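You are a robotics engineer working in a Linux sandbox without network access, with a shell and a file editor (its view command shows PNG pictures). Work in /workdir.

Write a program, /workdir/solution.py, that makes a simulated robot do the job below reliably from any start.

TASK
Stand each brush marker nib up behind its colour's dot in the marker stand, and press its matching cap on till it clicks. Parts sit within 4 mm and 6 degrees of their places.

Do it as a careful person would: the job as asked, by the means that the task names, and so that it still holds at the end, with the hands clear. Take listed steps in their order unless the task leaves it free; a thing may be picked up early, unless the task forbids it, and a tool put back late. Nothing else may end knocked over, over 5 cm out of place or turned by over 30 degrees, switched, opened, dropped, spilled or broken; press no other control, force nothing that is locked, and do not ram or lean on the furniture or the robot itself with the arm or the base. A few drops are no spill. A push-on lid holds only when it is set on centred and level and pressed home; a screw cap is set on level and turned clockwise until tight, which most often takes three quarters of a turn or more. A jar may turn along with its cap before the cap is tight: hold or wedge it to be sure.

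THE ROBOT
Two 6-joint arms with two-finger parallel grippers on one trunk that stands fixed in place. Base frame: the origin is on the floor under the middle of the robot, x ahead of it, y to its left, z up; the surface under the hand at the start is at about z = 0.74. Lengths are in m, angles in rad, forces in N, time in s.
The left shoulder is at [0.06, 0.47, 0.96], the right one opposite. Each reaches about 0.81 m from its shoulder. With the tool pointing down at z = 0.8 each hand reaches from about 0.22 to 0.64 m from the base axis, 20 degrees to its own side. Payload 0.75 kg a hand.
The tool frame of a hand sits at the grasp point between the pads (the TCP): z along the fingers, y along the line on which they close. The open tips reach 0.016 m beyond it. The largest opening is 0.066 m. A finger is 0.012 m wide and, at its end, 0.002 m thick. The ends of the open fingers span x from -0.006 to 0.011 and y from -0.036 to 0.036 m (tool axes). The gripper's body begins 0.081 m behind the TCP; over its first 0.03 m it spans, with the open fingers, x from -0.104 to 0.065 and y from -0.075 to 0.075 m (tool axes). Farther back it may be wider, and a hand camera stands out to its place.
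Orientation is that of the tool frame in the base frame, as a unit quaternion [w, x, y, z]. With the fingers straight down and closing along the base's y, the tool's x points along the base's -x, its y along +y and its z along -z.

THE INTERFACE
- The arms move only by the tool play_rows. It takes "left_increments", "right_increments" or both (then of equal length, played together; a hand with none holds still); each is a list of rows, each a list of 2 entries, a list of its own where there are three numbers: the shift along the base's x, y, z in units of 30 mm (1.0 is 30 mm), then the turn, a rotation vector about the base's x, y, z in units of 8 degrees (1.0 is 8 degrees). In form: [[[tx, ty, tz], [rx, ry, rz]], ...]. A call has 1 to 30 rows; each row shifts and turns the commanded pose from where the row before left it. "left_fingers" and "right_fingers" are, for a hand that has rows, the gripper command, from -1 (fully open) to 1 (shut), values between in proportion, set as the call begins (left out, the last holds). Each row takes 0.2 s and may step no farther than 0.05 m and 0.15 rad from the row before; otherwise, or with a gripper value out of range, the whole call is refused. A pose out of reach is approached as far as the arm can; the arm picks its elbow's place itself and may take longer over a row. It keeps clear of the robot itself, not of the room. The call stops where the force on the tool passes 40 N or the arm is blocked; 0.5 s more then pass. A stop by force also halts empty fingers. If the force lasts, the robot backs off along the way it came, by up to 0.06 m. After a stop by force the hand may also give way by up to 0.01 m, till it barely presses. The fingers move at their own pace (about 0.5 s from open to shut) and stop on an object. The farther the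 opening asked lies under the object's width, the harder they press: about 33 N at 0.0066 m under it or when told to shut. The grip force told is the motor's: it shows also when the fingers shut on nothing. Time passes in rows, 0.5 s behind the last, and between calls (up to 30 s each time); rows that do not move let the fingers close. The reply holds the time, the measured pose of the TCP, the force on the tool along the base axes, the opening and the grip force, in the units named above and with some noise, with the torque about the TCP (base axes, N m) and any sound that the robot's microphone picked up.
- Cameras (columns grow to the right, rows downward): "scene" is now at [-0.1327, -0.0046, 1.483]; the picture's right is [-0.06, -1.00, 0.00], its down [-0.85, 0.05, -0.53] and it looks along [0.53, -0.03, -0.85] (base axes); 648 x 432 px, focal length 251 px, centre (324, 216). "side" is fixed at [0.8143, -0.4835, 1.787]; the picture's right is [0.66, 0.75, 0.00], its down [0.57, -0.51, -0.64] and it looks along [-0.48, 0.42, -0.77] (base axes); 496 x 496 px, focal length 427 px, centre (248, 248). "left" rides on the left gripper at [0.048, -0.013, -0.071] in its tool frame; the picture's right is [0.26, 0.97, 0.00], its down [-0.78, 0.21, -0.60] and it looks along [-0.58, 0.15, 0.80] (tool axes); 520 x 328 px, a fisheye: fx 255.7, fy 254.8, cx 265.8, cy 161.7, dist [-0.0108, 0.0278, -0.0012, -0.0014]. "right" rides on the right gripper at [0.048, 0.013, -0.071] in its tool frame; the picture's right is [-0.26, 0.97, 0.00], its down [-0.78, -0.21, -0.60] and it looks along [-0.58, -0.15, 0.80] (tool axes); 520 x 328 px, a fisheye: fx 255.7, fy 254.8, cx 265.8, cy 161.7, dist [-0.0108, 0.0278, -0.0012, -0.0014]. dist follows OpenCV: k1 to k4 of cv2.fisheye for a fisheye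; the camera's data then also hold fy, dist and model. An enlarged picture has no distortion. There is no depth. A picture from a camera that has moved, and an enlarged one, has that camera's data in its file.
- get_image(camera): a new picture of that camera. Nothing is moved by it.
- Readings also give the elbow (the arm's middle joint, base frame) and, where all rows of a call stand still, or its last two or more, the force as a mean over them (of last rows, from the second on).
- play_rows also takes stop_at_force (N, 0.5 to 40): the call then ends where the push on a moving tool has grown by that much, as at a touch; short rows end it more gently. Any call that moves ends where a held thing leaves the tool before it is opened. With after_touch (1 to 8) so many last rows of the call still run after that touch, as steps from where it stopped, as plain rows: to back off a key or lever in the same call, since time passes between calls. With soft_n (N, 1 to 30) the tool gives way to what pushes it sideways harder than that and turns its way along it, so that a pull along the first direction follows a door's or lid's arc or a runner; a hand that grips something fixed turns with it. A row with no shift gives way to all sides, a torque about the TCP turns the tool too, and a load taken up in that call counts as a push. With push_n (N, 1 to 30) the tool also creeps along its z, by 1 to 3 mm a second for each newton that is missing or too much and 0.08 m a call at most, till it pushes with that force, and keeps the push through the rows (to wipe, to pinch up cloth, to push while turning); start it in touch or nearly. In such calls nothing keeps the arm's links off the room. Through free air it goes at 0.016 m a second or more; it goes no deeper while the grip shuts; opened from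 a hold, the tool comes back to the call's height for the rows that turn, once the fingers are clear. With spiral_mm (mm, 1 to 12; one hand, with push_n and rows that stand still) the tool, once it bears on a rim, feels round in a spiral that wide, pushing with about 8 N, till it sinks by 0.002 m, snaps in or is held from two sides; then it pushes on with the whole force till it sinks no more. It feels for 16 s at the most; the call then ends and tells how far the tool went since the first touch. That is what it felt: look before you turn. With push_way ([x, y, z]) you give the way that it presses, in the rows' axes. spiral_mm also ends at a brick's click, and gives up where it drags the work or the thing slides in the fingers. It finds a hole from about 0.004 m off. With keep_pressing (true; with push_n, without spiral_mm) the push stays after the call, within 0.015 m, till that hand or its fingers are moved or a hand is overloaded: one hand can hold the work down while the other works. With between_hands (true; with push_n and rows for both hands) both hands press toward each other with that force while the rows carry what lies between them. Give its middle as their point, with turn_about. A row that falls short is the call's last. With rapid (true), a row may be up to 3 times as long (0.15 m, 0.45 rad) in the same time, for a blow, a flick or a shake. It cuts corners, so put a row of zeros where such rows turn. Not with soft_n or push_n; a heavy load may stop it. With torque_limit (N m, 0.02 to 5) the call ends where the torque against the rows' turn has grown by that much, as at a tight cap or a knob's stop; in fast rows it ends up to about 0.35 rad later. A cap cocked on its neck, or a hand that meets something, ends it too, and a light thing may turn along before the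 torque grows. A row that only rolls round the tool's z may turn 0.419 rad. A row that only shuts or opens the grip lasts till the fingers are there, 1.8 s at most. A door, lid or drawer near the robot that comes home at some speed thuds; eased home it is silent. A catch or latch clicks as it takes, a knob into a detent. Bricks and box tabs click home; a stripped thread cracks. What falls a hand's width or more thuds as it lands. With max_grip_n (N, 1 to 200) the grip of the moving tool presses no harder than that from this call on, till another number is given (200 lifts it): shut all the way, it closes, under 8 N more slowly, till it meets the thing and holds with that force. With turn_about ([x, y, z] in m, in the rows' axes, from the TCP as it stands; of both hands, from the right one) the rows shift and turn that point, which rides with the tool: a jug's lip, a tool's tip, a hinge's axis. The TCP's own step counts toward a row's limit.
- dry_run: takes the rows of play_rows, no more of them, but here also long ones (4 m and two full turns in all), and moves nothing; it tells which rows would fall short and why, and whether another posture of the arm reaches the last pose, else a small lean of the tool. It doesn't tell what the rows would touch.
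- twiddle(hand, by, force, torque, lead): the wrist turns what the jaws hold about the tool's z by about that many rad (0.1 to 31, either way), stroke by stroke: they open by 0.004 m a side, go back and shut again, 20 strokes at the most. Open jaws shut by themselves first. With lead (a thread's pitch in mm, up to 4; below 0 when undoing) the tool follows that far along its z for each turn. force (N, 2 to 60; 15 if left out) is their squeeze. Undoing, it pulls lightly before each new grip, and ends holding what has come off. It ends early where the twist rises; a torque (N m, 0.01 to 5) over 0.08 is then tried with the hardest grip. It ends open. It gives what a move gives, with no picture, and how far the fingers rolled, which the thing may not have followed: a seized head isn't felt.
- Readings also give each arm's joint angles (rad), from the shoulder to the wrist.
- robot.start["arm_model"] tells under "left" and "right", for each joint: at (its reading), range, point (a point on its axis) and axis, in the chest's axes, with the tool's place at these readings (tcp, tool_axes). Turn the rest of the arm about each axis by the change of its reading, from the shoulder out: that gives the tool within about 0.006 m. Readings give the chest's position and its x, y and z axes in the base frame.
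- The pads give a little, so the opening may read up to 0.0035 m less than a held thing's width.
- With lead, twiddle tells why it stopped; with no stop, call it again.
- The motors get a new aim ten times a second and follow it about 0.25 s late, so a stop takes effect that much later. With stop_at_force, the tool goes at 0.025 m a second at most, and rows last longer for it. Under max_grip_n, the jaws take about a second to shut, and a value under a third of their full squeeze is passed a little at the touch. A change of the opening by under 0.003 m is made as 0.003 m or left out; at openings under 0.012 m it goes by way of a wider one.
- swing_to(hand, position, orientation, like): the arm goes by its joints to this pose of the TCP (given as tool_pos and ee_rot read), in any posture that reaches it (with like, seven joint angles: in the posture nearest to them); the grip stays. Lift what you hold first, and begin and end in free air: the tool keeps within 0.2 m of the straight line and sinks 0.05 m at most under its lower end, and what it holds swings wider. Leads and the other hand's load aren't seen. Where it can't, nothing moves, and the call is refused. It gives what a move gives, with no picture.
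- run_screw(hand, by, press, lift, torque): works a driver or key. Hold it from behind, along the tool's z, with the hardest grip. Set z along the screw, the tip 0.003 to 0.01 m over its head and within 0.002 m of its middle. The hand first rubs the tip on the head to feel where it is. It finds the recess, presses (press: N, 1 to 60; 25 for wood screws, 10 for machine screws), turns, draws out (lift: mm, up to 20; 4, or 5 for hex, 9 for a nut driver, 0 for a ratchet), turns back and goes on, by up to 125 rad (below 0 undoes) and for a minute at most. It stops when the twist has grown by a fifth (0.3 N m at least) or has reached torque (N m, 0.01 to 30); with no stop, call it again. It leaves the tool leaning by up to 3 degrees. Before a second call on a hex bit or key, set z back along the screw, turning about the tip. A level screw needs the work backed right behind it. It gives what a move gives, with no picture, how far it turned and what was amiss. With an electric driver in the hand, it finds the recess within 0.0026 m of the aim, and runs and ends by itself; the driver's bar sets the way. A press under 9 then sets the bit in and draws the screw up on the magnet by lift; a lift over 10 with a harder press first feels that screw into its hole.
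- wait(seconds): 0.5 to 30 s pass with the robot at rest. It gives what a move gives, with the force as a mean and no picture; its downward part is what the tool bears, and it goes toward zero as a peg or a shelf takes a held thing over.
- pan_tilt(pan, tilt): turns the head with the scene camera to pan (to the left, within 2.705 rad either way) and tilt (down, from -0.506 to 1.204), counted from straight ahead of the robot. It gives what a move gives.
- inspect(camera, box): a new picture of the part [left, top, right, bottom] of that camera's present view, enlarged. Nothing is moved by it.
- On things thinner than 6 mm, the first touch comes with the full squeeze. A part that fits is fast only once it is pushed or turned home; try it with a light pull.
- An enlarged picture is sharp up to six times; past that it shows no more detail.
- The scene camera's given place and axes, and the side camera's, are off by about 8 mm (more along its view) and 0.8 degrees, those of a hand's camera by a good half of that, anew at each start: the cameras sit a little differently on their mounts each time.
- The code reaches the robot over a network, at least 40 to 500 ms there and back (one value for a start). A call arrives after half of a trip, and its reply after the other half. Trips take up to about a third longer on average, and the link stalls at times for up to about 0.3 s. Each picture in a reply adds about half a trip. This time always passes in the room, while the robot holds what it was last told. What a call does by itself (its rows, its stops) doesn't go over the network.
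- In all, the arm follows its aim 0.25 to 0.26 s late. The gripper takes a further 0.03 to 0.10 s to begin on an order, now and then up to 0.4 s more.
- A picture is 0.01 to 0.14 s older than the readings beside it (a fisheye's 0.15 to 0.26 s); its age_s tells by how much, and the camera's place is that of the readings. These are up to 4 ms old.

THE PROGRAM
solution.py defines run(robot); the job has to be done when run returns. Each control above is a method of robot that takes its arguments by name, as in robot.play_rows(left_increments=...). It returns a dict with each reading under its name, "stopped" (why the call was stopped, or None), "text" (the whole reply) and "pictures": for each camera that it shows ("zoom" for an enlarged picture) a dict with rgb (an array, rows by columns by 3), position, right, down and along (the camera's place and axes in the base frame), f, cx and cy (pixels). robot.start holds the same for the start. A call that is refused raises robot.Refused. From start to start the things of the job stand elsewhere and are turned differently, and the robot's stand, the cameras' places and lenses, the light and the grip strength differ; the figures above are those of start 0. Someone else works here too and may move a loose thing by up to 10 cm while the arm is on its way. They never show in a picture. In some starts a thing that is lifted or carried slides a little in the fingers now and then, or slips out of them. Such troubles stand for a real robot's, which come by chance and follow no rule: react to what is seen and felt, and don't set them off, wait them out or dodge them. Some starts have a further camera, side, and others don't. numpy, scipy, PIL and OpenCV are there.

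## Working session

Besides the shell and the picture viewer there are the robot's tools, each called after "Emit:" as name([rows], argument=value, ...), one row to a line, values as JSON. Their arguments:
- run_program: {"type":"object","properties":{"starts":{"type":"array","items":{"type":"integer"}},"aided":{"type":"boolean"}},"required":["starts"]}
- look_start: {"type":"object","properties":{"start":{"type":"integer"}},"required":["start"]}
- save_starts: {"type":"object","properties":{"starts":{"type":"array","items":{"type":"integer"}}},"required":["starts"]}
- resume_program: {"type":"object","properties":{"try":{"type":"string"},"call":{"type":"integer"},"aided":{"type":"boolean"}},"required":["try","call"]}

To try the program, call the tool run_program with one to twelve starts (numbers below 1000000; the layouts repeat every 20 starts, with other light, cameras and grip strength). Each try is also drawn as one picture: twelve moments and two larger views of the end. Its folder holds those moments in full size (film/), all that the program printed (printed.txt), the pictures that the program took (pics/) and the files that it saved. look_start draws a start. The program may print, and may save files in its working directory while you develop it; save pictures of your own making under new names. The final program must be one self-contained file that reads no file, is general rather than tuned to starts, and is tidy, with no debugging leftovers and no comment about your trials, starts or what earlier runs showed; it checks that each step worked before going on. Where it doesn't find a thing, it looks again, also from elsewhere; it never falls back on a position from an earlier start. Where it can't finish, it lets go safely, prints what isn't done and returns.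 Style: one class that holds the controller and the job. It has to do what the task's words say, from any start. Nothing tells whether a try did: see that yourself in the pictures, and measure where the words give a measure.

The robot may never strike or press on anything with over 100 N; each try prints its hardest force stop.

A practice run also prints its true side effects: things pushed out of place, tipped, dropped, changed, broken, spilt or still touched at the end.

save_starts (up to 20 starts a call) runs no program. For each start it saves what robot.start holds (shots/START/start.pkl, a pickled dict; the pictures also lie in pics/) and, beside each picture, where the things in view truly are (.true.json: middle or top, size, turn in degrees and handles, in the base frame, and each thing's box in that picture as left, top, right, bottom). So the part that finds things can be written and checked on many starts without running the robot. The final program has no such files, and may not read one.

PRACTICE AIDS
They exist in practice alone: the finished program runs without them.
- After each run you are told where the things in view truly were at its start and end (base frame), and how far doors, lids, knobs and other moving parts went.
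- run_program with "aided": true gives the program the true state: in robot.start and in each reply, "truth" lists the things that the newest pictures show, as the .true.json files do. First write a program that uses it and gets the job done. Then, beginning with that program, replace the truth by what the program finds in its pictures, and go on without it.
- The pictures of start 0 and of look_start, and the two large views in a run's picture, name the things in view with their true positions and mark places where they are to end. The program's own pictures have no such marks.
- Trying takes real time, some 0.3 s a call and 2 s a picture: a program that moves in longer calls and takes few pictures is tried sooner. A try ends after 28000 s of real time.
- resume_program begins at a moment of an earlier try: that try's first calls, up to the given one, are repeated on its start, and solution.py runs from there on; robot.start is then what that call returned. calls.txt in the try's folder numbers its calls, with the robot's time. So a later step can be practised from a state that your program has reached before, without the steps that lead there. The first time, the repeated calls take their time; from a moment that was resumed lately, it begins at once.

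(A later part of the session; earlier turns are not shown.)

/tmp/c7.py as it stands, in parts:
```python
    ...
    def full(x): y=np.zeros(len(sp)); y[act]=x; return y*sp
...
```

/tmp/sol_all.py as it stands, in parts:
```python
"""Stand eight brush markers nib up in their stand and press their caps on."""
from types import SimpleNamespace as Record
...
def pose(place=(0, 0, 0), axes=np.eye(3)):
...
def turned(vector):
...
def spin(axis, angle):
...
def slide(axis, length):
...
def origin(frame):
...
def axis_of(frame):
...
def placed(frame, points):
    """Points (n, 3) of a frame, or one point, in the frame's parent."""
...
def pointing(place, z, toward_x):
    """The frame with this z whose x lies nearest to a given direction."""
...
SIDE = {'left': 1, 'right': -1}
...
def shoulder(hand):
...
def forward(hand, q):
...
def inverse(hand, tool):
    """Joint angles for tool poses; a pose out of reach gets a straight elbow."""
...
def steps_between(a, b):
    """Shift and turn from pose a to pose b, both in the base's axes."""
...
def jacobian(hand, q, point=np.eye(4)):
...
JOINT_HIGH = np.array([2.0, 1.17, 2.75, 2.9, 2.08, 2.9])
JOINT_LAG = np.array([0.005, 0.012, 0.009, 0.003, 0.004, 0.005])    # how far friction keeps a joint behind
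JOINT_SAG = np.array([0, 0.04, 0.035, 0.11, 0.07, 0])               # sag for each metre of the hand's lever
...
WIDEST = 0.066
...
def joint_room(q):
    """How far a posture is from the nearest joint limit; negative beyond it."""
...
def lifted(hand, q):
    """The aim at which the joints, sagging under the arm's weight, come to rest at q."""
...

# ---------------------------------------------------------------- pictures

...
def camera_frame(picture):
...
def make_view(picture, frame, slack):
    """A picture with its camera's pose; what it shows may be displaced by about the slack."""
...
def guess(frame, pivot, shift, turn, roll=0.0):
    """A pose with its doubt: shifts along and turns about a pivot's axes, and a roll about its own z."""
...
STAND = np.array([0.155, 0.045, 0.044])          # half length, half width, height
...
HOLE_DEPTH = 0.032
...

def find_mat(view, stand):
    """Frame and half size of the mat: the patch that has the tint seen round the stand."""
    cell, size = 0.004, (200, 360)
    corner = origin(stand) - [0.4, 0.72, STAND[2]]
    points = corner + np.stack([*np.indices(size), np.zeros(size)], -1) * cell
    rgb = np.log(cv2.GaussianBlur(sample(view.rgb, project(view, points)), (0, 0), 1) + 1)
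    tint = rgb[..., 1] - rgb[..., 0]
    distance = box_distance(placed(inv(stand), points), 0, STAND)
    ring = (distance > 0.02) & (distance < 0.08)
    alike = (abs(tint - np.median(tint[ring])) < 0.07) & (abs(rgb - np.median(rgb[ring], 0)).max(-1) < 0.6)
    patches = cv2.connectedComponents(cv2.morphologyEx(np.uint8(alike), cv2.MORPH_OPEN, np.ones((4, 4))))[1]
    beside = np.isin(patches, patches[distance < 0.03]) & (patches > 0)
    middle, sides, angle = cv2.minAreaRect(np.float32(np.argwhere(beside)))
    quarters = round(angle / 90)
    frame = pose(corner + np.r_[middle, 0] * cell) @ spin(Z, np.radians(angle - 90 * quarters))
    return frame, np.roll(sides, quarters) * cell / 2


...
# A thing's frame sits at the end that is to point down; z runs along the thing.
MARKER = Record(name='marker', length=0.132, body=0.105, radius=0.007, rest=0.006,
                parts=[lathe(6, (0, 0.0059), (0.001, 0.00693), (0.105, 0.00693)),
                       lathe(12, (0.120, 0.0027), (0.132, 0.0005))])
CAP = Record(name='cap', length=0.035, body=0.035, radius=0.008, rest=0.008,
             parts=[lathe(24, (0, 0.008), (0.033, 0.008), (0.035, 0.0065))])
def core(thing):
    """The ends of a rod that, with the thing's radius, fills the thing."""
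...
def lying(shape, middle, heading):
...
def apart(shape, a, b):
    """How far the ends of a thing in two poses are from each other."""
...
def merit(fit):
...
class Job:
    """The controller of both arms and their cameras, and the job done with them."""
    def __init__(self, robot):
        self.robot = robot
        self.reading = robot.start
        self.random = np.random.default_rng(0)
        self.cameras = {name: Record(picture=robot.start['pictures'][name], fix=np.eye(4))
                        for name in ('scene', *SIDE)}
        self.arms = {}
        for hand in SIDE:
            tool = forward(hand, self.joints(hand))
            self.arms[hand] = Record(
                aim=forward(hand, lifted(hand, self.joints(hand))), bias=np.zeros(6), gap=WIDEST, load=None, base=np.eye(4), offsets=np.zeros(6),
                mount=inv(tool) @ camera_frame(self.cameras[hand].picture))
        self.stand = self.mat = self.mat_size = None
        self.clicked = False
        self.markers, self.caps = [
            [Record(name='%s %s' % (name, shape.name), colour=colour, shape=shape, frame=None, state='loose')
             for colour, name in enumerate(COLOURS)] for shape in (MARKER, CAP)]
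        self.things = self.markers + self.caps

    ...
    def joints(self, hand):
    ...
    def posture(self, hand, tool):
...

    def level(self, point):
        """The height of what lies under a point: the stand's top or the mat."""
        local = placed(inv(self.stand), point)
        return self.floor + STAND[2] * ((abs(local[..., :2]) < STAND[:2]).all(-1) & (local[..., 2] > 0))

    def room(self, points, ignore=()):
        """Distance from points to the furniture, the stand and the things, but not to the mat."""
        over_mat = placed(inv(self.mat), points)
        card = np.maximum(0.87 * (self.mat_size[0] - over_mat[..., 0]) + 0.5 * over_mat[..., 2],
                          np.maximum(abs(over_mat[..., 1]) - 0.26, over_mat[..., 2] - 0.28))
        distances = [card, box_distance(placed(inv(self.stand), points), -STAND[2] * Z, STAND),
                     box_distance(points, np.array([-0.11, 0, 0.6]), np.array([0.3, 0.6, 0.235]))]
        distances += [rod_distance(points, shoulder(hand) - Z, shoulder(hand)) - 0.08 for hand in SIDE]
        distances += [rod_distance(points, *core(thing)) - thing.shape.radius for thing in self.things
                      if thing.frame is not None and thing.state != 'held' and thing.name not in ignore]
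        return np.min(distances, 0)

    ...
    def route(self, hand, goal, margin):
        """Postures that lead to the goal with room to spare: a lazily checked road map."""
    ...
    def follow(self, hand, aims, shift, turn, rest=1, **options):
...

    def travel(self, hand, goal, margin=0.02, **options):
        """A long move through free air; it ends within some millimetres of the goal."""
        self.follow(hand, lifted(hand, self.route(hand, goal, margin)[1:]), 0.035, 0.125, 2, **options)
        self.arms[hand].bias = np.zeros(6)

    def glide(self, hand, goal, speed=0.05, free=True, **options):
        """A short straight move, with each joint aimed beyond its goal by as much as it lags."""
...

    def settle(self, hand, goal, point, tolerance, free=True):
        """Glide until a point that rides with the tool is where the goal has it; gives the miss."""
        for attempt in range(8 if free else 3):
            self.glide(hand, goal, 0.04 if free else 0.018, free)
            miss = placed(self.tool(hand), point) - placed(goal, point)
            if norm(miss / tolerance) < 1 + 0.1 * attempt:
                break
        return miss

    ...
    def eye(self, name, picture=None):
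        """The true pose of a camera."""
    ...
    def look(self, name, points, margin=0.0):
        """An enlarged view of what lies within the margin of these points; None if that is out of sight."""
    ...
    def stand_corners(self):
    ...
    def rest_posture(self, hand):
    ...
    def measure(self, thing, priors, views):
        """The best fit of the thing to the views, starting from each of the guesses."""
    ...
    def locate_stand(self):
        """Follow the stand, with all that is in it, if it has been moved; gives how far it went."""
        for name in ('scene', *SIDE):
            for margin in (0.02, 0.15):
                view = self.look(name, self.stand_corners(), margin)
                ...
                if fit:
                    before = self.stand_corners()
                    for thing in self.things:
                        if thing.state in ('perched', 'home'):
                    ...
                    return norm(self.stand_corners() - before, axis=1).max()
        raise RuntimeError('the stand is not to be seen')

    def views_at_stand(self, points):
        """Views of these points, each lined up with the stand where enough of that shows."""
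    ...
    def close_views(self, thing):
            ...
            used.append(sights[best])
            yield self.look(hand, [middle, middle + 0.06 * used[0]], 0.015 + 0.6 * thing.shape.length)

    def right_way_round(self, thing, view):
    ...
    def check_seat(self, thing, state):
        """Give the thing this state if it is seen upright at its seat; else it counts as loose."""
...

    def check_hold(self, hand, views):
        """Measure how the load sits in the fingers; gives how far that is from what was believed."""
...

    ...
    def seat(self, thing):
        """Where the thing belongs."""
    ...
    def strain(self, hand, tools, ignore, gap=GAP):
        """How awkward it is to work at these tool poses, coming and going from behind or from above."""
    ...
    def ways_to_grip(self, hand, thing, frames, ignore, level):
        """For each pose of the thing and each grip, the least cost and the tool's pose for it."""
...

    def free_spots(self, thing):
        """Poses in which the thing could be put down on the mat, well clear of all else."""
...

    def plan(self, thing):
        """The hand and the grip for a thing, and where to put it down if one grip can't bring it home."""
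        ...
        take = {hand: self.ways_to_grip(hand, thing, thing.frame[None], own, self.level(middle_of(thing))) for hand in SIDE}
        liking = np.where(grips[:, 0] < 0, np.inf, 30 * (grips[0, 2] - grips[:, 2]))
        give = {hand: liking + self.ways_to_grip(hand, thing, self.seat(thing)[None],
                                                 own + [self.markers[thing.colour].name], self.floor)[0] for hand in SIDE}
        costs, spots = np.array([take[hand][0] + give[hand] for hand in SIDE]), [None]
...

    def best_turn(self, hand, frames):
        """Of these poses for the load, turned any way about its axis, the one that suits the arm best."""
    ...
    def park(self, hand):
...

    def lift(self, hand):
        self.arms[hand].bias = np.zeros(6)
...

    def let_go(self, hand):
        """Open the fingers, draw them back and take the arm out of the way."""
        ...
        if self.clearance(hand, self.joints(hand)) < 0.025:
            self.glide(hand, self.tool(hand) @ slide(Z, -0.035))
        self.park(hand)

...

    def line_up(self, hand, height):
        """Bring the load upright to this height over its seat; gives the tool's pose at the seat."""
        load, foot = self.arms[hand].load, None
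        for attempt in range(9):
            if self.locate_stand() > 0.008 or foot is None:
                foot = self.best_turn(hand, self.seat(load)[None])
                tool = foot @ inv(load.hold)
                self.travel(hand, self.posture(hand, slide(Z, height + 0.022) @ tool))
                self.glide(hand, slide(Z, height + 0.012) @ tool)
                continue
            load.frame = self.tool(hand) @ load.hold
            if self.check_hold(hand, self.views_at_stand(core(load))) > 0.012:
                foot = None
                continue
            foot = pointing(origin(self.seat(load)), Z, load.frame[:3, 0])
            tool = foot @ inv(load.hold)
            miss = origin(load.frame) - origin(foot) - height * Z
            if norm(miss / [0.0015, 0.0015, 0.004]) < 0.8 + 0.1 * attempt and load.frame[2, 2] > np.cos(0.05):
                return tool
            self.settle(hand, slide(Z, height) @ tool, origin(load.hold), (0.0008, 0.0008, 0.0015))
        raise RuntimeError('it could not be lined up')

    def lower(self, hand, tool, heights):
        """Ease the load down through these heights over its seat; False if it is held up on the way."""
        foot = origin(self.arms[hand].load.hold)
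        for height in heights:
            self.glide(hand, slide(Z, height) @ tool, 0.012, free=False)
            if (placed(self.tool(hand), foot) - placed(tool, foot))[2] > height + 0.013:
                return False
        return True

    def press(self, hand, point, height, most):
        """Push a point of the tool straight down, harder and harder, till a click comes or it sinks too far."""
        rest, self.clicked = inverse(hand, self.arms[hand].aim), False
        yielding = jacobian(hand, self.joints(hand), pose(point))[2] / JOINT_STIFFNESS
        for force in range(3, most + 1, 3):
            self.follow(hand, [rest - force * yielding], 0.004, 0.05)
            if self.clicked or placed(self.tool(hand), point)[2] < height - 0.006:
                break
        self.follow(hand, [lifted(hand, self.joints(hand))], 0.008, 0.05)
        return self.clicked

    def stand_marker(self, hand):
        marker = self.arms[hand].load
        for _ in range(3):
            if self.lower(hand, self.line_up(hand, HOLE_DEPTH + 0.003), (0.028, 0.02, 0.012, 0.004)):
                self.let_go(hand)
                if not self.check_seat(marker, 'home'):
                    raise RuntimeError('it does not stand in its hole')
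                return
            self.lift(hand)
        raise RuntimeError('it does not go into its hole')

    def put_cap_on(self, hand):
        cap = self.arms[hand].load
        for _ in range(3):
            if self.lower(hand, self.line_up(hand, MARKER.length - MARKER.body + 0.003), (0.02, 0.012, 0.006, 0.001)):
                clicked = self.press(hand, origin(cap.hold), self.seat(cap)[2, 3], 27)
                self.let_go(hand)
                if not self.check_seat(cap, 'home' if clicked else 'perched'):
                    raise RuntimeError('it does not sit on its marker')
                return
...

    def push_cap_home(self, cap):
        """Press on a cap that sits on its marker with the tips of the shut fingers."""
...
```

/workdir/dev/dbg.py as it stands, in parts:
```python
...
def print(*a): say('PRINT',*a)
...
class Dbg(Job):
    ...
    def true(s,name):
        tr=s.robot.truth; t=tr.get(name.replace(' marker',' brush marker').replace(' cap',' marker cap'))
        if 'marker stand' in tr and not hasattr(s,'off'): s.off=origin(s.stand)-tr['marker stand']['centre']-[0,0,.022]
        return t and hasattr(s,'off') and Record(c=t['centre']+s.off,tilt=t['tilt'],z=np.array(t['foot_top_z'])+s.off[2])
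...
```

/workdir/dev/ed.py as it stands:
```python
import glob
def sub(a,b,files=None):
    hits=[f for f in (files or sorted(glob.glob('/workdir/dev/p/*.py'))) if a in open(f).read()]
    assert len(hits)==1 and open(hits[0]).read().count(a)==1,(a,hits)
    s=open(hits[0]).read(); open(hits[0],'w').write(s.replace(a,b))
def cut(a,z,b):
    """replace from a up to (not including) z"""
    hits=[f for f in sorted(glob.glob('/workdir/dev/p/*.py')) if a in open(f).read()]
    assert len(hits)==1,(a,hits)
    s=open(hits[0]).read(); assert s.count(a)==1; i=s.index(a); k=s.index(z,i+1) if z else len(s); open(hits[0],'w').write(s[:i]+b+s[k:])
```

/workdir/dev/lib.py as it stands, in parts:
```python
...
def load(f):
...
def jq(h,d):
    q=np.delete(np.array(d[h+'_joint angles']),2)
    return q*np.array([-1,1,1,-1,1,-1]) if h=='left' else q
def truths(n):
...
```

```bash
cd /workdir && python3 - <<'E'
import sys; sys.path.insert(0,'/workdir/dev')
from lib import *
np.set_printoptions(precision=2)
R=[];D=[];N=[];RQ=[];Dt=[]
for n in (5,19):
  L=pickle.load(open(f'runs/014_start{n}/moves.pkl','rb'))
  for h in SIDE:
    l=[x for x in L if x['hand']==h]; Z_=list(zip(l,l[1:]))
    for part in (Z_[1:57],Z_[58:114]):
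        P=[(a,b) for a,b in part if b['tag']=='glide']
        S=np.array([b['aims'][-1]-lifted(h,b['q']) for a,b in P])*1e3; M=np.array([b['q']-a['q'] for a,b in P])*1e3; res=np.zeros_like(S); cs=[]
        for k in range(6):
            ok=abs(M[:,k])>1.5; A=np.c_[np.ones(len(S)),np.sign(M[:,k])]; c=np.linalg.lstsq(A[ok],S[ok,k],rcond=None)[0]; res[:,k]=S[:,k]-A@c; cs.append(c)
        print(n,h,'bias',np.array(cs)[:,0],'cart',jacobian(h,P[0][1]['q'])@np.array(cs)[:,0])
        for (a,b),r,m in zip(P,res,M):
            if (abs(m[:3])>1.5).all():
                J=jacobian(h,b['q']); R.append(J@r); RQ.append(r); A=np.concatenate([a['aims'][-1:],b['aims']]); D.append(J@(A[-2]-A[-3])*1e3); N.append(len(A)); Dt.append(J@(A[-1]-A[0])*1e3)
R,D,N,Dt=np.array(R),np.array(D),np.array(N),np.array(Dt); print(len(R),R.std(0),np.median(abs(R),0)*1.48); print(np.corrcoef(R.T))
print('corr last step',[round(np.corrcoef(R[:,k],D[:,k])[0,1],2) for k in range(6)])
for name,s in (('row',norm(D[:,:3],axis=1)),('total',norm(Dt[:,:3],axis=1)),('n',N)):
  for lo,hi in ((0,33),(33,66),(66,100)):
    a,b=np.percentile(s,[lo,hi]); k=(s>=a)&(s<=b); print(name,'%.1f-%.1f'%(a,b),np.median(abs(R[k]),0)*1.48)
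E
```

```text
5 left bias [ 0.64 -3.45 -0.29  2.6   3.17 -2.52] cart [-0.36  0.14  2.27 -2.02 -1.59 -2.84]
5 left bias [ 0.64 -5.58  4.81  2.97  0.38  1.17] cart [-0.67  1.38  0.88  1.98 -2.73 -1.49]
5 right bias [-0.01 -3.93 -3.52 -6.89  2.3  12.03] cart [-0.3   0.38  3.18  1.75  2.43  2.94]
5 right bias [ 3.9  -9.54  2.35 -9.34  4.01 12.74] cart [-2.23 -0.25  3.17 -2.79 -0.59 -1.27]
19 left bias [ 1.39 -3.89 -2.36  2.09  3.22 -4.83] cart [ 0.36  0.26  3.41 -4.07 -1.23 -1.4 ]
19 left bias [ 3.23 -1.5  -4.77  7.37  8.23 -3.56] cart [ 1.11  1.64  1.51  4.32 -0.79 -0.55]
19 right bias [-0.52 -2.32 -5.03 -7.83  6.54 10.61] cart [-0.63  0.47  3.04  3.08  1.13  6.79]
19 right bias [  6.37  -5.21  -0.79 -13.31  -4.85  14.46] cart [-0.67  1.15  2.28 -3.02 -7.76 -3.28]
186 [0.74 0.71 1.4  2.79 3.59 2.76] [0.67 0.71 1.08 2.77 3.72 2.81]
[[ 1.    0.03  0.37  0.01 -0.27  0.03]
 [ 0.03  1.    0.06  0.2  -0.08  0.22]
 [ 0.37  0.06  1.    0.05 -0.52 -0.02]
 [ 0.01  0.2   0.05  1.   -0.09 -0.14]
 [-0.27 -0.08 -0.52 -0.09  1.    0.05]
 [ 0.03  0.22 -0.02 -0.14  0.05  1.  ]]
corr last step [np.float64(0.21), np.float64(0.15), np.float64(0.19), np.float64(0.2), np.float64(0.3), np.float64(0.27)]
row 1.5-2.2 [0.66 0.79 1.35 3.04 3.75 3.31]
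row 2.2-4.8 [0.76 0.71 1.08 2.99 3.72 2.45]
row 4.8-7.9 [0.49 0.65 1.   2.35 3.68 2.73]
total 3.6-12.2 [0.63 0.74 1.08 2.94 3.45 2.71]
total 12.2-19.7 [0.62 0.66 1.18 2.37 4.01 2.45]
total 19.7-56.6 [0.73 0.76 1.07 3.14 3.63 3.21]
n 3.0-5.0 [0.54 0.64 0.97 2.76 3.73 2.37]
n 5.0-9.1 [0.62 0.71 1.07 2.46 3.68 2.94]
n 9.1-28.0 [0.8  0.76 1.35 3.42 3.76 2.9 ]
```

```bash
cd /workdir && cat >> dev/lib.py <<'E'
def fake(n):
    st=pickle.load(open(f'/workdir/shots/{n}/start.pkl','rb')); j=Job(Record(start=st)); T=truths(n); s=T['marker stand']
    j.stand=pose(np.array(s['centre'])+[0,0,.022])@spin(Z,np.radians(s['yaw']))
    j.mat,j.mat_size=find_mat(make_view(st['pictures']['scene'],camera_frame(st['pictures']['scene']),0),j.stand)
    rng=np.random.default_rng(n); d=np.array(T['yellow brush marker']['centre'])-T['purple brush marker']['centre']; yaw=np.arctan2(d[1],d[0])
    for t in j.things:
        tr=T.get(t.name.replace(' marker',' brush marker').replace(' cap',' marker cap'))
        if not tr: tr=dict(centre=np.array(T['yellow marker cap']['centre'])+[0,.052,0],tilt=0) if 'cap' in t.name else None
        if not tr: print('missing',n,t.name); continue
        c=np.array(tr['centre'])
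        if t.shape is MARKER: t.frame=lying(MARKER,c,yaw+np.pi*(c[1]>s['centre'][1])+rng.normal()*.03)@slide(Z,-.0135)
        else: t.frame=lying(CAP,c,rng.uniform(0,6.28)) if tr['tilt']>45 else pose([*c[:2],.748])
    r=dict(st)
    for h in SIDE: r[h+'_joint angles']=np.insert(j.rest_posture(h)*np.where([1,0,0,1,0,1],-SIDE[h],1),2,0)
    j.reading=r
    return j
E
cat > /tmp/t.py <<'E'
import sys; sys.path.insert(0,'/workdir/dev')
from lib import *
np.set_printoptions(precision=1)
for n in range(20):
    j=fake(n); far=sorted(range(8),key=lambda c:-min(norm(origin(j.seat(j.markers[c]))-shoulder(h)) for h in SIDE))
    A=[(j.markers,j.caps)[k][c] for g in (range(4),range(4,8)) for k in (0,1) for c in g]
    B=[(j.markers,j.caps)[k][c] for g in (range(4),range(4,8)) for k in (0,1) for c in far if c in g]
    C=[(j.markers,j.caps)[k][c] for c in far for k in (0,1)]
    out=[]
    for order in (A,B,C):
        for t in j.things: t.frame=None
        cs=[]
        for t in order:
            t.frame=j.seat(t); g=t.shape.grips; liking=np.where(g[:,0]<0,np.inf,30*(g[0,2]-g[:,2]))
            cs.append(min((liking+j.ways_to_grip(h,t,(slide(Z,.012*(t.shape is MARKER))@t.frame)[None],[t.name,j.markers[t.colour].name],j.floor)[0]).min() for h in SIDE))
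        out.append(np.sort(cs)[::-1][:4])
    print(n,origin(j.stand)[:2]*100,*out)
E
time python3 /tmp/t.py
```

```text
0 [46.7 -1.7] [0.2 0.2 0.1 0.1] [0.1 0.1 0.1 0.1] [0. 0. 0. 0.]
1 [52.  -3.1] [2.4 2.  1.3 1.2] [1.5 0.8 0.8 0.7] [0.3 0.2 0.2 0.2]
2 [40.3  0.6] [0.2 0.1 0.1 0.1] [0.2 0.1 0.1 0.1] [0.2 0.2 0.1 0.1]
3 [40.8  0.4] [0.1 0.1 0.1 0.1] [0.1 0.1 0.1 0.1] [0.1 0.1 0.1 0.1]
4 [46.2  0.1] [0.2 0.1 0.1 0.1] [0.1 0.1 0.1 0.1] [0.1 0.  0.  0. ]
5 [54.   0.4] [inf 6.9 3.8 3.1] [5.9 2.5 1.3 1.2] [0.9 0.6 0.3 0.3]
6 [49.5  3.3] [0.7 0.7 0.7 0.5] [0.9 0.7 0.7 0.6] [0.2 0.2 0.1 0.1]
7 [51.6 -4.6] [0.6 0.5 0.2 0.2] [0.4 0.2 0.2 0.1] [0.1 0.1 0.1 0.1]
8 [ 42.  -10.6] [0.5 0.4 0.3 0.3] [0.7 0.4 0.2 0.1] [0. 0. 0. 0.]
9 [46.4 -6.8] [1.7 1.1 1.  0.7] [0.7 0.5 0.4 0.2] [0.1 0.1 0.  0. ]
10 [51.6  6.6] [0.6 0.5 0.4 0.3] [0.7 0.6 0.4 0.2] [0.1 0.1 0.1 0.1]
11 [56.4 -5.9] [0.8 0.7 0.4 0.3] [0.7 0.7 0.4 0.2] [0.2 0.1 0.1 0.1]
12 [41.7 -5.5] [0.9 0.7 0.6 0.5] [0.6 0.4 0.2 0.2] [0.1 0.1 0.  0. ]
13 [46.6 -2.4] [0.4 0.3 0.3 0.2] [0.4 0.3 0.3 0.1] [0.1 0.1 0.1 0.1]
14 [45.1 -3.5] [0.4 0.2 0.1 0.1] [0.4 0.2 0.1 0.1] [0.1 0.1 0.1 0. ]
15 [56.6  3.1] [0.8 0.8 0.7 0.6] [0.8 0.8 0.5 0.5] [0.2 0.2 0.1 0.1]
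16 [45.3  7.5] [0.4 0.3 0.2 0.2] [0.7 0.5 0.1 0.1] [0.1 0.1 0.1 0.1]
17 [51.4  0. ] [0.6 0.3 0.3 0.2] [0.3 0.2 0.2 0.1] [0.1 0.1 0.1 0.1]
18 [50.7 -1.4] [0.6 0.2 0.2 0.2] [0.2 0.2 0.2 0.1] [0.1 0.1 0.1 0.1]
19 [56.8  0. ] [0.7 0.7 0.7 0.7] [0.7 0.7 0.7 0.4] [0.2 0.2 0.1 0.1]
real	1m26.163s
user	1m24.069s
sys	0m2.119s
```

```bash
cd /workdir && python3 - <<'E'
import sys; sys.path.insert(0,'/workdir/dev')
from ed import *
sub("[0.005, 0.012, 0.009, 0.003, 0.004, 0.005])    #","[0.0047, 0.013, 0.007, 0.001, 0.0014, 0.0025])   #")
sub("""aim=forward(hand, lifted(hand, self.joints(hand))), bias=np.zeros(6), gap=WIDEST, load=None, base=np.eye(4), offsets=np.zeros(6),
                mount""","""aim=forward(hand, lifted(hand, self.joints(hand))), glides=0, gap=WIDEST, load=None,
                base=np.eye(4), offsets=np.zeros(6), mount""")
cut("    def travel(","    def settle(",'''    def correct_aim(self, hand, direction, gain):
        """Bring the believed aim nearer to what the joints tell of it, after they moved this way (-1, 0, 1)."""
        arm = self.arms[hand]
        aim = inverse(hand, arm.aim)
        slack = aim - lifted(hand, self.joints(hand))
        lag = np.where(direction, JOINT_LAG * direction, slack.clip(-JOINT_LAG, JOINT_LAG))
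        arm.aim = forward(hand, aim - gain * (slack - lag))

    def check_arrival(self, hand, goal):
        if norm(origin(self.tool(hand)) - origin(goal)) > 0.025:
            self.correct_aim(hand, 0, 1)
            raise RuntimeError('the %s arm fell short' % hand)

    def travel(self, hand, goal, margin=0.02, **options):
        """A long move through free air; it ends within some millimetres of the goal."""
        corners = self.route(hand, goal, margin)
        self.follow(hand, lifted(hand, corners[1:]), 0.035, 0.125, 2, **options)
        self.check_arrival(hand, self.tool(hand, goal))
        self.correct_aim(hand, np.trunc((goal - corners[-2]) / 0.04).clip(-1, 1), 0.5)
        self.arms[hand].glides = 0

    def straight_way(self, hand, goal):
        """Postures along the straight line to a pose, or None if the arm can't keep to it."""
        tool = self.tool(hand)
        way = np.outer(np.linspace(0, 1, 5), steps_between(tool, goal))
        q = self.posture(hand, pose(origin(tool) + way[:, :3]) @ turned(way[:, 3:]) @ pose(axes=tool[:3, :3]))
        if joint_room(q[1:]).min() > -0.06 and abs(q - q[0]).max() < 1.2:
            return q if norm(way[-1, :3]) > 0.012 else q[-1:]

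    def glide(self, hand, goal, speed=0.05, free=True):
        """A short straight move, with each joint aimed beyond its goal by as much as it lags."""
        arm, start, q = self.arms[hand], self.joints(hand), self.straight_way(hand, goal)
        if q is None:
            raise RuntimeError('out of the %s arm\\'s reach' % hand)
        lead = JOINT_LAG * ((q[-1] - start) / 0.0018).clip(-1, 1) ** 3
        self.follow(hand, lifted(hand, q) + lead, 0.2 * speed, 0.06)
        if free:
            self.check_arrival(hand, goal)
            arm.glides += 1
            self.correct_aim(hand, np.trunc((self.joints(hand) - start) / 0.0015).clip(-1, 1), max(1 / (arm.glides + 0.5), 0.3))

''')
sub("""        self.arms[hand].bias = np.zeros(6)
        self.glide(hand, slide(Z, 0.035) @ self.tool(hand))
""","""        self.back_off(hand, Z)
""")
sub("""            self.glide(hand, self.tool(hand) @ slide(Z, -0.035))
        self.park(hand)""","""            self.back_off(hand, -axis_of(self.tool(hand)))
        self.park(hand)""")
sub("""    def lift(self, hand):""",'''    def back_off(self, hand, direction):
        """Glide this way by as much of a few centimetres as the arm can."""
        for distance in (0.036, 0.024, 0.012):
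            goal = slide(direction, distance) @ self.tool(hand)
            if self.straight_way(hand, goal) is not None:
                return self.glide(hand, goal)

    def lift(self, hand):''')
cut("    def line_up(","    def press(",'''    def line_up(self, hand, height):
        """Bring the load upright to this height over its seat; gives the tool's pose at the seat."""
        load, tool, near = self.arms[hand].load, None, False
        own = [load.name, self.markers[load.colour].name]
        for _ in range(8):
            if self.locate_stand() > 0.008 or tool is None:
                raised = slide(Z, load.shape.drop)
                tool, near = inv(raised) @ self.best_turn(hand, raised @ self.seat(load)[None]) @ inv(load.hold), False
                self.travel(hand, self.posture(hand, slide(Z, height + 0.022) @ tool))
                self.glide(hand, slide(Z, height + 0.012) @ tool)
                continue
            change = self.check_hold(hand)
            tool = pointing(origin(self.seat(load)), Z, load.frame[:3, 0]) @ inv(load.hold)
            if near and change < 0.003:
                return tool
            near = change < 0.012 and np.isfinite(self.strain(hand, (raised @ tool)[None], own)[0])
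            if near:
                self.settle(hand, slide(Z, height) @ tool, origin(load.hold), (0.0012, 0.0012, 0.002))
            else:
                tool = None
        raise RuntimeError('it could not be lined up')

    def lower(self, hand, tool, heights):
        """Ease the load down through these heights over its seat; gives the height that it got to."""
        foot = origin(self.arms[hand].load.hold)
        for height in heights:
            self.glide(hand, slide(Z, height) @ tool, 0.012, free=False)
        return (placed(self.tool(hand), foot) - placed(tool, foot))[2]

    def thread(self, hand, entry):
        """With light tries, get the load in past this height over its seat; gives the tool's pose at the seat."""
        for _ in range(3):
            tool = self.line_up(hand, entry + 0.003)
            for _ in range(3):
                if self.lower(hand, tool, (entry - 0.004, entry - 0.011)) < entry - 0.004:
                    return tool
                self.glide(hand, slide(Z, entry + 0.008) @ tool)
                self.settle(hand, slide(Z, entry + 0.003) @ tool, origin(self.arms[hand].load.hold), (0.001, 0.001, 0.002))
            self.lift(hand)
        raise RuntimeError('it does not go in')

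    def check_engaged(self, hand):
        """Make sure, before letting go, that the load is in line with its seat and low enough to stay."""
        load = self.arms[hand].load
        self.check_hold(hand)
        miss = origin(load.frame) - origin(self.seat(load))
        if norm(miss[:2]) > 0.007 or miss[2] > load.shape.drop + 0.01 or load.frame[2, 2] < np.cos(0.25):
            raise RuntimeError('it has missed its seat')

''')
cut("    def stand_marker(","    def push_cap_home(",'''    def stand_marker(self, hand):
        marker = self.arms[hand].load
        self.lower(hand, self.thread(hand, HOLE_DEPTH), [MARKER.drop - 0.002])
        self.check_engaged(hand)
        self.let_go(hand)
        if not self.check_seat(marker, 'home'):
            raise RuntimeError('it does not stand in its hole')

    def put_cap_on(self, hand):
        cap = self.arms[hand].load
        self.lower(hand, self.thread(hand, MARKER.length - MARKER.body), (0.008, 0.001))
        clicked = self.press(hand, origin(cap.hold), self.seat(cap)[2, 3], 27)
        if not clicked:
            self.check_engaged(hand)
        self.let_go(hand)
        if not self.check_seat(cap, 'home' if clicked else 'perched'):
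            raise RuntimeError('it does not sit on its marker')

''')
sub("radius=0.007, rest=0.006,","radius=0.007, rest=0.006, drop=0.012,")
sub("radius=0.008, rest=0.008,","radius=0.008, rest=0.008, drop=0,")
sub("""self.ways_to_grip(hand, thing, self.seat(thing)[None],
                                                 own + [self.markers[thing.colour].name], self.floor)[0] for hand in SIDE}""","XX")
sub("""        liking = np.where(grips[:, 0] < 0, np.inf, 30 * (grips[0, 2] - grips[:, 2]))
        give = {hand: liking + XX""","""        give = {hand: self.ways_to_seat(hand, thing) for hand in SIDE}""")
sub("    def free_spots(",'''    def ways_to_seat(self, hand, thing):
        """For each grip, the cost of bringing the thing home with it."""
        grips, own = thing.shape.grips, [thing.name, self.markers[thing.colour].name]
        cost = self.ways_to_grip(hand, thing, slide(Z, thing.shape.drop) @ self.seat(thing)[None], own, self.floor)[0]
        return cost + np.where(grips[:, 0] < 0, np.inf, 30 * (grips[0, 2] - grips[:, 2]))

    def choose_order(self):
        """The card's order: four markers, their caps, then the rest. Where room is short, the far ones go first."""
        reach = [min(norm(origin(self.seat(marker)) - shoulder(hand)) for hand in SIDE) for marker in self.markers]
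        orders = [sorted(self.things, key=key) for key in (
            lambda thing: (thing.colour // 4, thing.shape is CAP),
            lambda thing: (thing.colour // 4, thing.shape is CAP, -reach[thing.colour]),
            lambda thing: (thing.colour // 4, -reach[thing.colour]))]
        worst = np.full(len(orders), 1.5)
        for i, order in enumerate(orders):
            for thing in order:
                thing.frame = self.seat(thing)
                worst[i] = max(worst[i], min(self.ways_to_seat(hand, thing).min() for hand in SIDE))
            for thing in order:
                thing.frame = None
        return orders[worst.argmin()]

    def free_spots(''')
cut("    def check_hold(",None,'''    def check_hold(self, hand):
        """Measure how the load sits in the fingers; gives how far that is from what was believed."""
        load, tool = self.arms[hand].load, self.tool(hand)
        load.frame = tool @ load.hold
        views = self.views_at_stand(core(load))
        pivot = pointing(placed(tool, 0.01 * Z), axis_of(load.frame), tool[:3, 1])
        firm, slid = [self.measure(load, [guess(load.frame, pivot, (0.0015, 0.003, slip), (turn, 0.02, 1e-4), 0.4)], views)
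                      for slip, turn in ((0.002, 0.03), (0.008, 0.2))]
        fit = slid if merit(slid) > 1.08 * merit(firm) else firm
        if (fit.shares > 0.15).sum() < 2 and fit.shares.max() < 0.3:
            raise RuntimeError('it is not to be seen in the fingers')
        change = apart(load.shape, load.frame, fit.frame)
        load.frame, load.hold = fit.frame, inv(tool) @ fit.frame
        return change
''')
sub("""            yield self.look(hand, [middle, middle + 0.06 * used[0]], 0.015 + 0.6 * thing.shape.length)
""","""            yield from filter(None, [self.look(hand, [middle, middle + 0.06 * used[0]], 0.015 + 0.6 * thing.shape.length)])
""")
cut("""                if fit:
                    before = self""","        raise RuntimeError('the stand is not",'''                if fit:
                    move = fit.frame @ inv(self.stand)
                    distance = norm(placed(move, self.stand_corners()) - self.stand_corners(), axis=1).max()
                    if name == 'scene' or distance > 0.008:
                        self.stand = fit.frame
                        for thing in self.things:
                            if thing.state in ('perched', 'home'):
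                                thing.frame = move @ thing.frame
                    return distance
''')
cut("    def level(","    def room(",'''    def level(self, point):
        """The height of what lies under a point: the stand's top, the mat or the table."""
        local = placed(inv(self.stand), point)
        on_stand = (abs(local[..., :2]) < STAND[:2]).all(-1) & (local[..., 2] > 0)
        off_mat = (abs(placed(inv(self.mat), point)[..., :2]) > self.mat_size).any(-1)
        return self.floor + np.where(on_stand, STAND[2], -MAT_THICKNESS * off_mat)

''')
sub("def find_mat(","MAT_THICKNESS = 0.008\n\n\ndef find_mat(")
sub("""        for _ in range(3):
            for thing in self.markers[:4] + self.caps[:4] + self.markers[4:] + self.caps[4:]:""","""        order = self.choose_order()
        for _ in range(3):
            for thing in order:""")
E
cat > /tmp/t.py <<'E'
import sys; sys.path.insert(0,'/workdir/dev')
from lib import *
np.set_printoptions(precision=1)
for n in map(int,sys.argv[1:]):
    j=fake(n); F=[t.frame for t in j.things]
    for t in j.things: t.frame=None
    order=j.choose_order()
    for t,f in zip(j.things,F): t.frame=f
    out=[]
    for t in order:
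        s=t.name[:3]+t.shape.name[0].upper()
        for k in range(4):
            try: p=j.plan(t)
            except RuntimeError: s+=' INF'; break
            take=j.strain(p.hand,p.tool[None],[t.name])[0]
            s+=' %s%d%s%d:%.1f(%.1f)'%(p.hand[0],round(np.degrees(p.grip[0])),'ab'[int(p.grip[1]>0)],p.grip[2]*1e3,p.cost,take)
            if p.spot is None: break
            t.frame=p.spot
        if k or p.cost>3 or 'INF' in s: out.append(s)
        t.frame=j.seat(t); t.state='home'
    print(n,order[0].name,order[1].name,' | '.join(out),flush=True)
E
export OMP_NUM_THREADS=1 OPENBLAS_NUM_THREADS=1; (python3 /tmp/t.py 0 1 2 3 4 5 6 7 8 9 > /tmp/o1 2>&1 &  python3 /tmp/t.py 10 11 12 13 14 15 16 17 18 19 > /tmp/o2 2>&1; wait); cat /tmp/o1 /tmp/o2
```

```text
0 yellow marker orange marker greM l0a40:3.3(0.4) r12a92:0.7(0.4) | teaC l36b24:3.0(0.2)
1 pink marker pink cap yelM l0b92:3.2(1.3) | purM r0b92:3.2(0.9)
2 yellow marker orange marker 
3 yellow marker orange marker 
4 yellow marker orange marker greM l0a40:3.3(0.4) r12a92:0.7(0.4)
5 pink marker pink cap purM r-14a40:7.3(1.7) r12b92:2.0(0.4)
6 yellow marker orange marker pinM r20a92:4.0(0.4) | purM r-14b40:4.4(0.8) l0b92:1.1(0.4) | teaM r12a92:5.0(0.5) l0b92:1.4(0.4) | bluC r54b24:2.3(0.0) l54b24:0.7(0.0)
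7 yellow marker orange marker bluM l0b40:3.3(0.4) r12b92:0.7(0.4) | greM l0a72:3.6(0.5) r20b92:0.9(0.4)
8 yellow marker orange marker greM l0b92:4.0(0.4) r12b92:1.3(0.5)
9 pink marker red marker 
10 yellow marker orange marker oraM r0a72:3.8(0.5) l12a92:1.2(0.5) | yelC r45a24:2.9(1.0) l70b24:0.1(0.0) | redC r70a24:1.9(0.1) l70b24:0.2(0.0) | purM r0b92:3.2(1.7)
11 yellow marker orange marker yelM l-14a40:6.7(1.9) r20b92:1.2(0.4) | yelC r70b24:1.8(0.0) l45b24:0.2(0.0) | bluM l0a40:3.6(0.4) r20b92:0.9(0.5) | greM l-14a40:3.9(0.7) r12b92:0.8(0.4) | purC l54b24:2.1(0.0) r54a24:0.5(0.1) | teaC l45b24:1.8(0.0) r70a24:0.2(0.1)
12 yellow marker orange marker 
13 yellow marker orange marker bluM l12a92:3.9(0.4) r12b92:1.0(0.5) | greM l-14b40:3.9(0.4) r0b92:0.8(0.4) | teaC l36b24:2.6(0.5) r70a24:0.3(0.0)
14 yellow marker orange marker 
15 yellow marker orange marker yelM l0b72:3.4(1.9) | oraM r-28b40:4.9(0.5) l0b92:1.2(0.5) | yelC r-20b16:3.2(0.4) l36b24:0.7(0.6) | redC r45b24:2.4(0.0) l54a24:0.8(0.1) | purM r0b92:5.3(1.6) | greM l0a40:3.9(0.6) r20a92:1.1(0.6)
16 yellow marker orange marker purM r0a40:5.2(0.5) l20b72:2.5(1.2) | teaM r0a92:4.2(0.4) l20b92:1.6(0.9) | bluC r36b24:3.4(0.7) l70b24:0.9(0.7)
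17 yellow marker orange marker yelC r36b24:2.2(0.4) l70b24:0.1(0.0) | greM l0a40:3.4(0.5) r12a92:0.7(0.4)
18 yellow marker orange marker yelC r70a24:1.7(0.0) l54b24:0.1(0.1) | greM l0a72:3.6(0.5) r20b92:0.9(0.5) | teaC l70b24:1.7(0.0) r70a24:0.1(0.0)
19 yellow marker orange marker yelM l0b92:3.9(1.0) | oraM r12b92:3.4(0.7) | yelC r70b24:1.7(0.0) l45b24:0.1(0.0) | purM r0b92:4.7(1.2) | bluM l12b92:3.6(0.4) | greM l0a40:3.9(0.6) r20b92:0.9(0.4) | teaC l12b16:3.6(0.4) r45a24:1.1(0.6)
```

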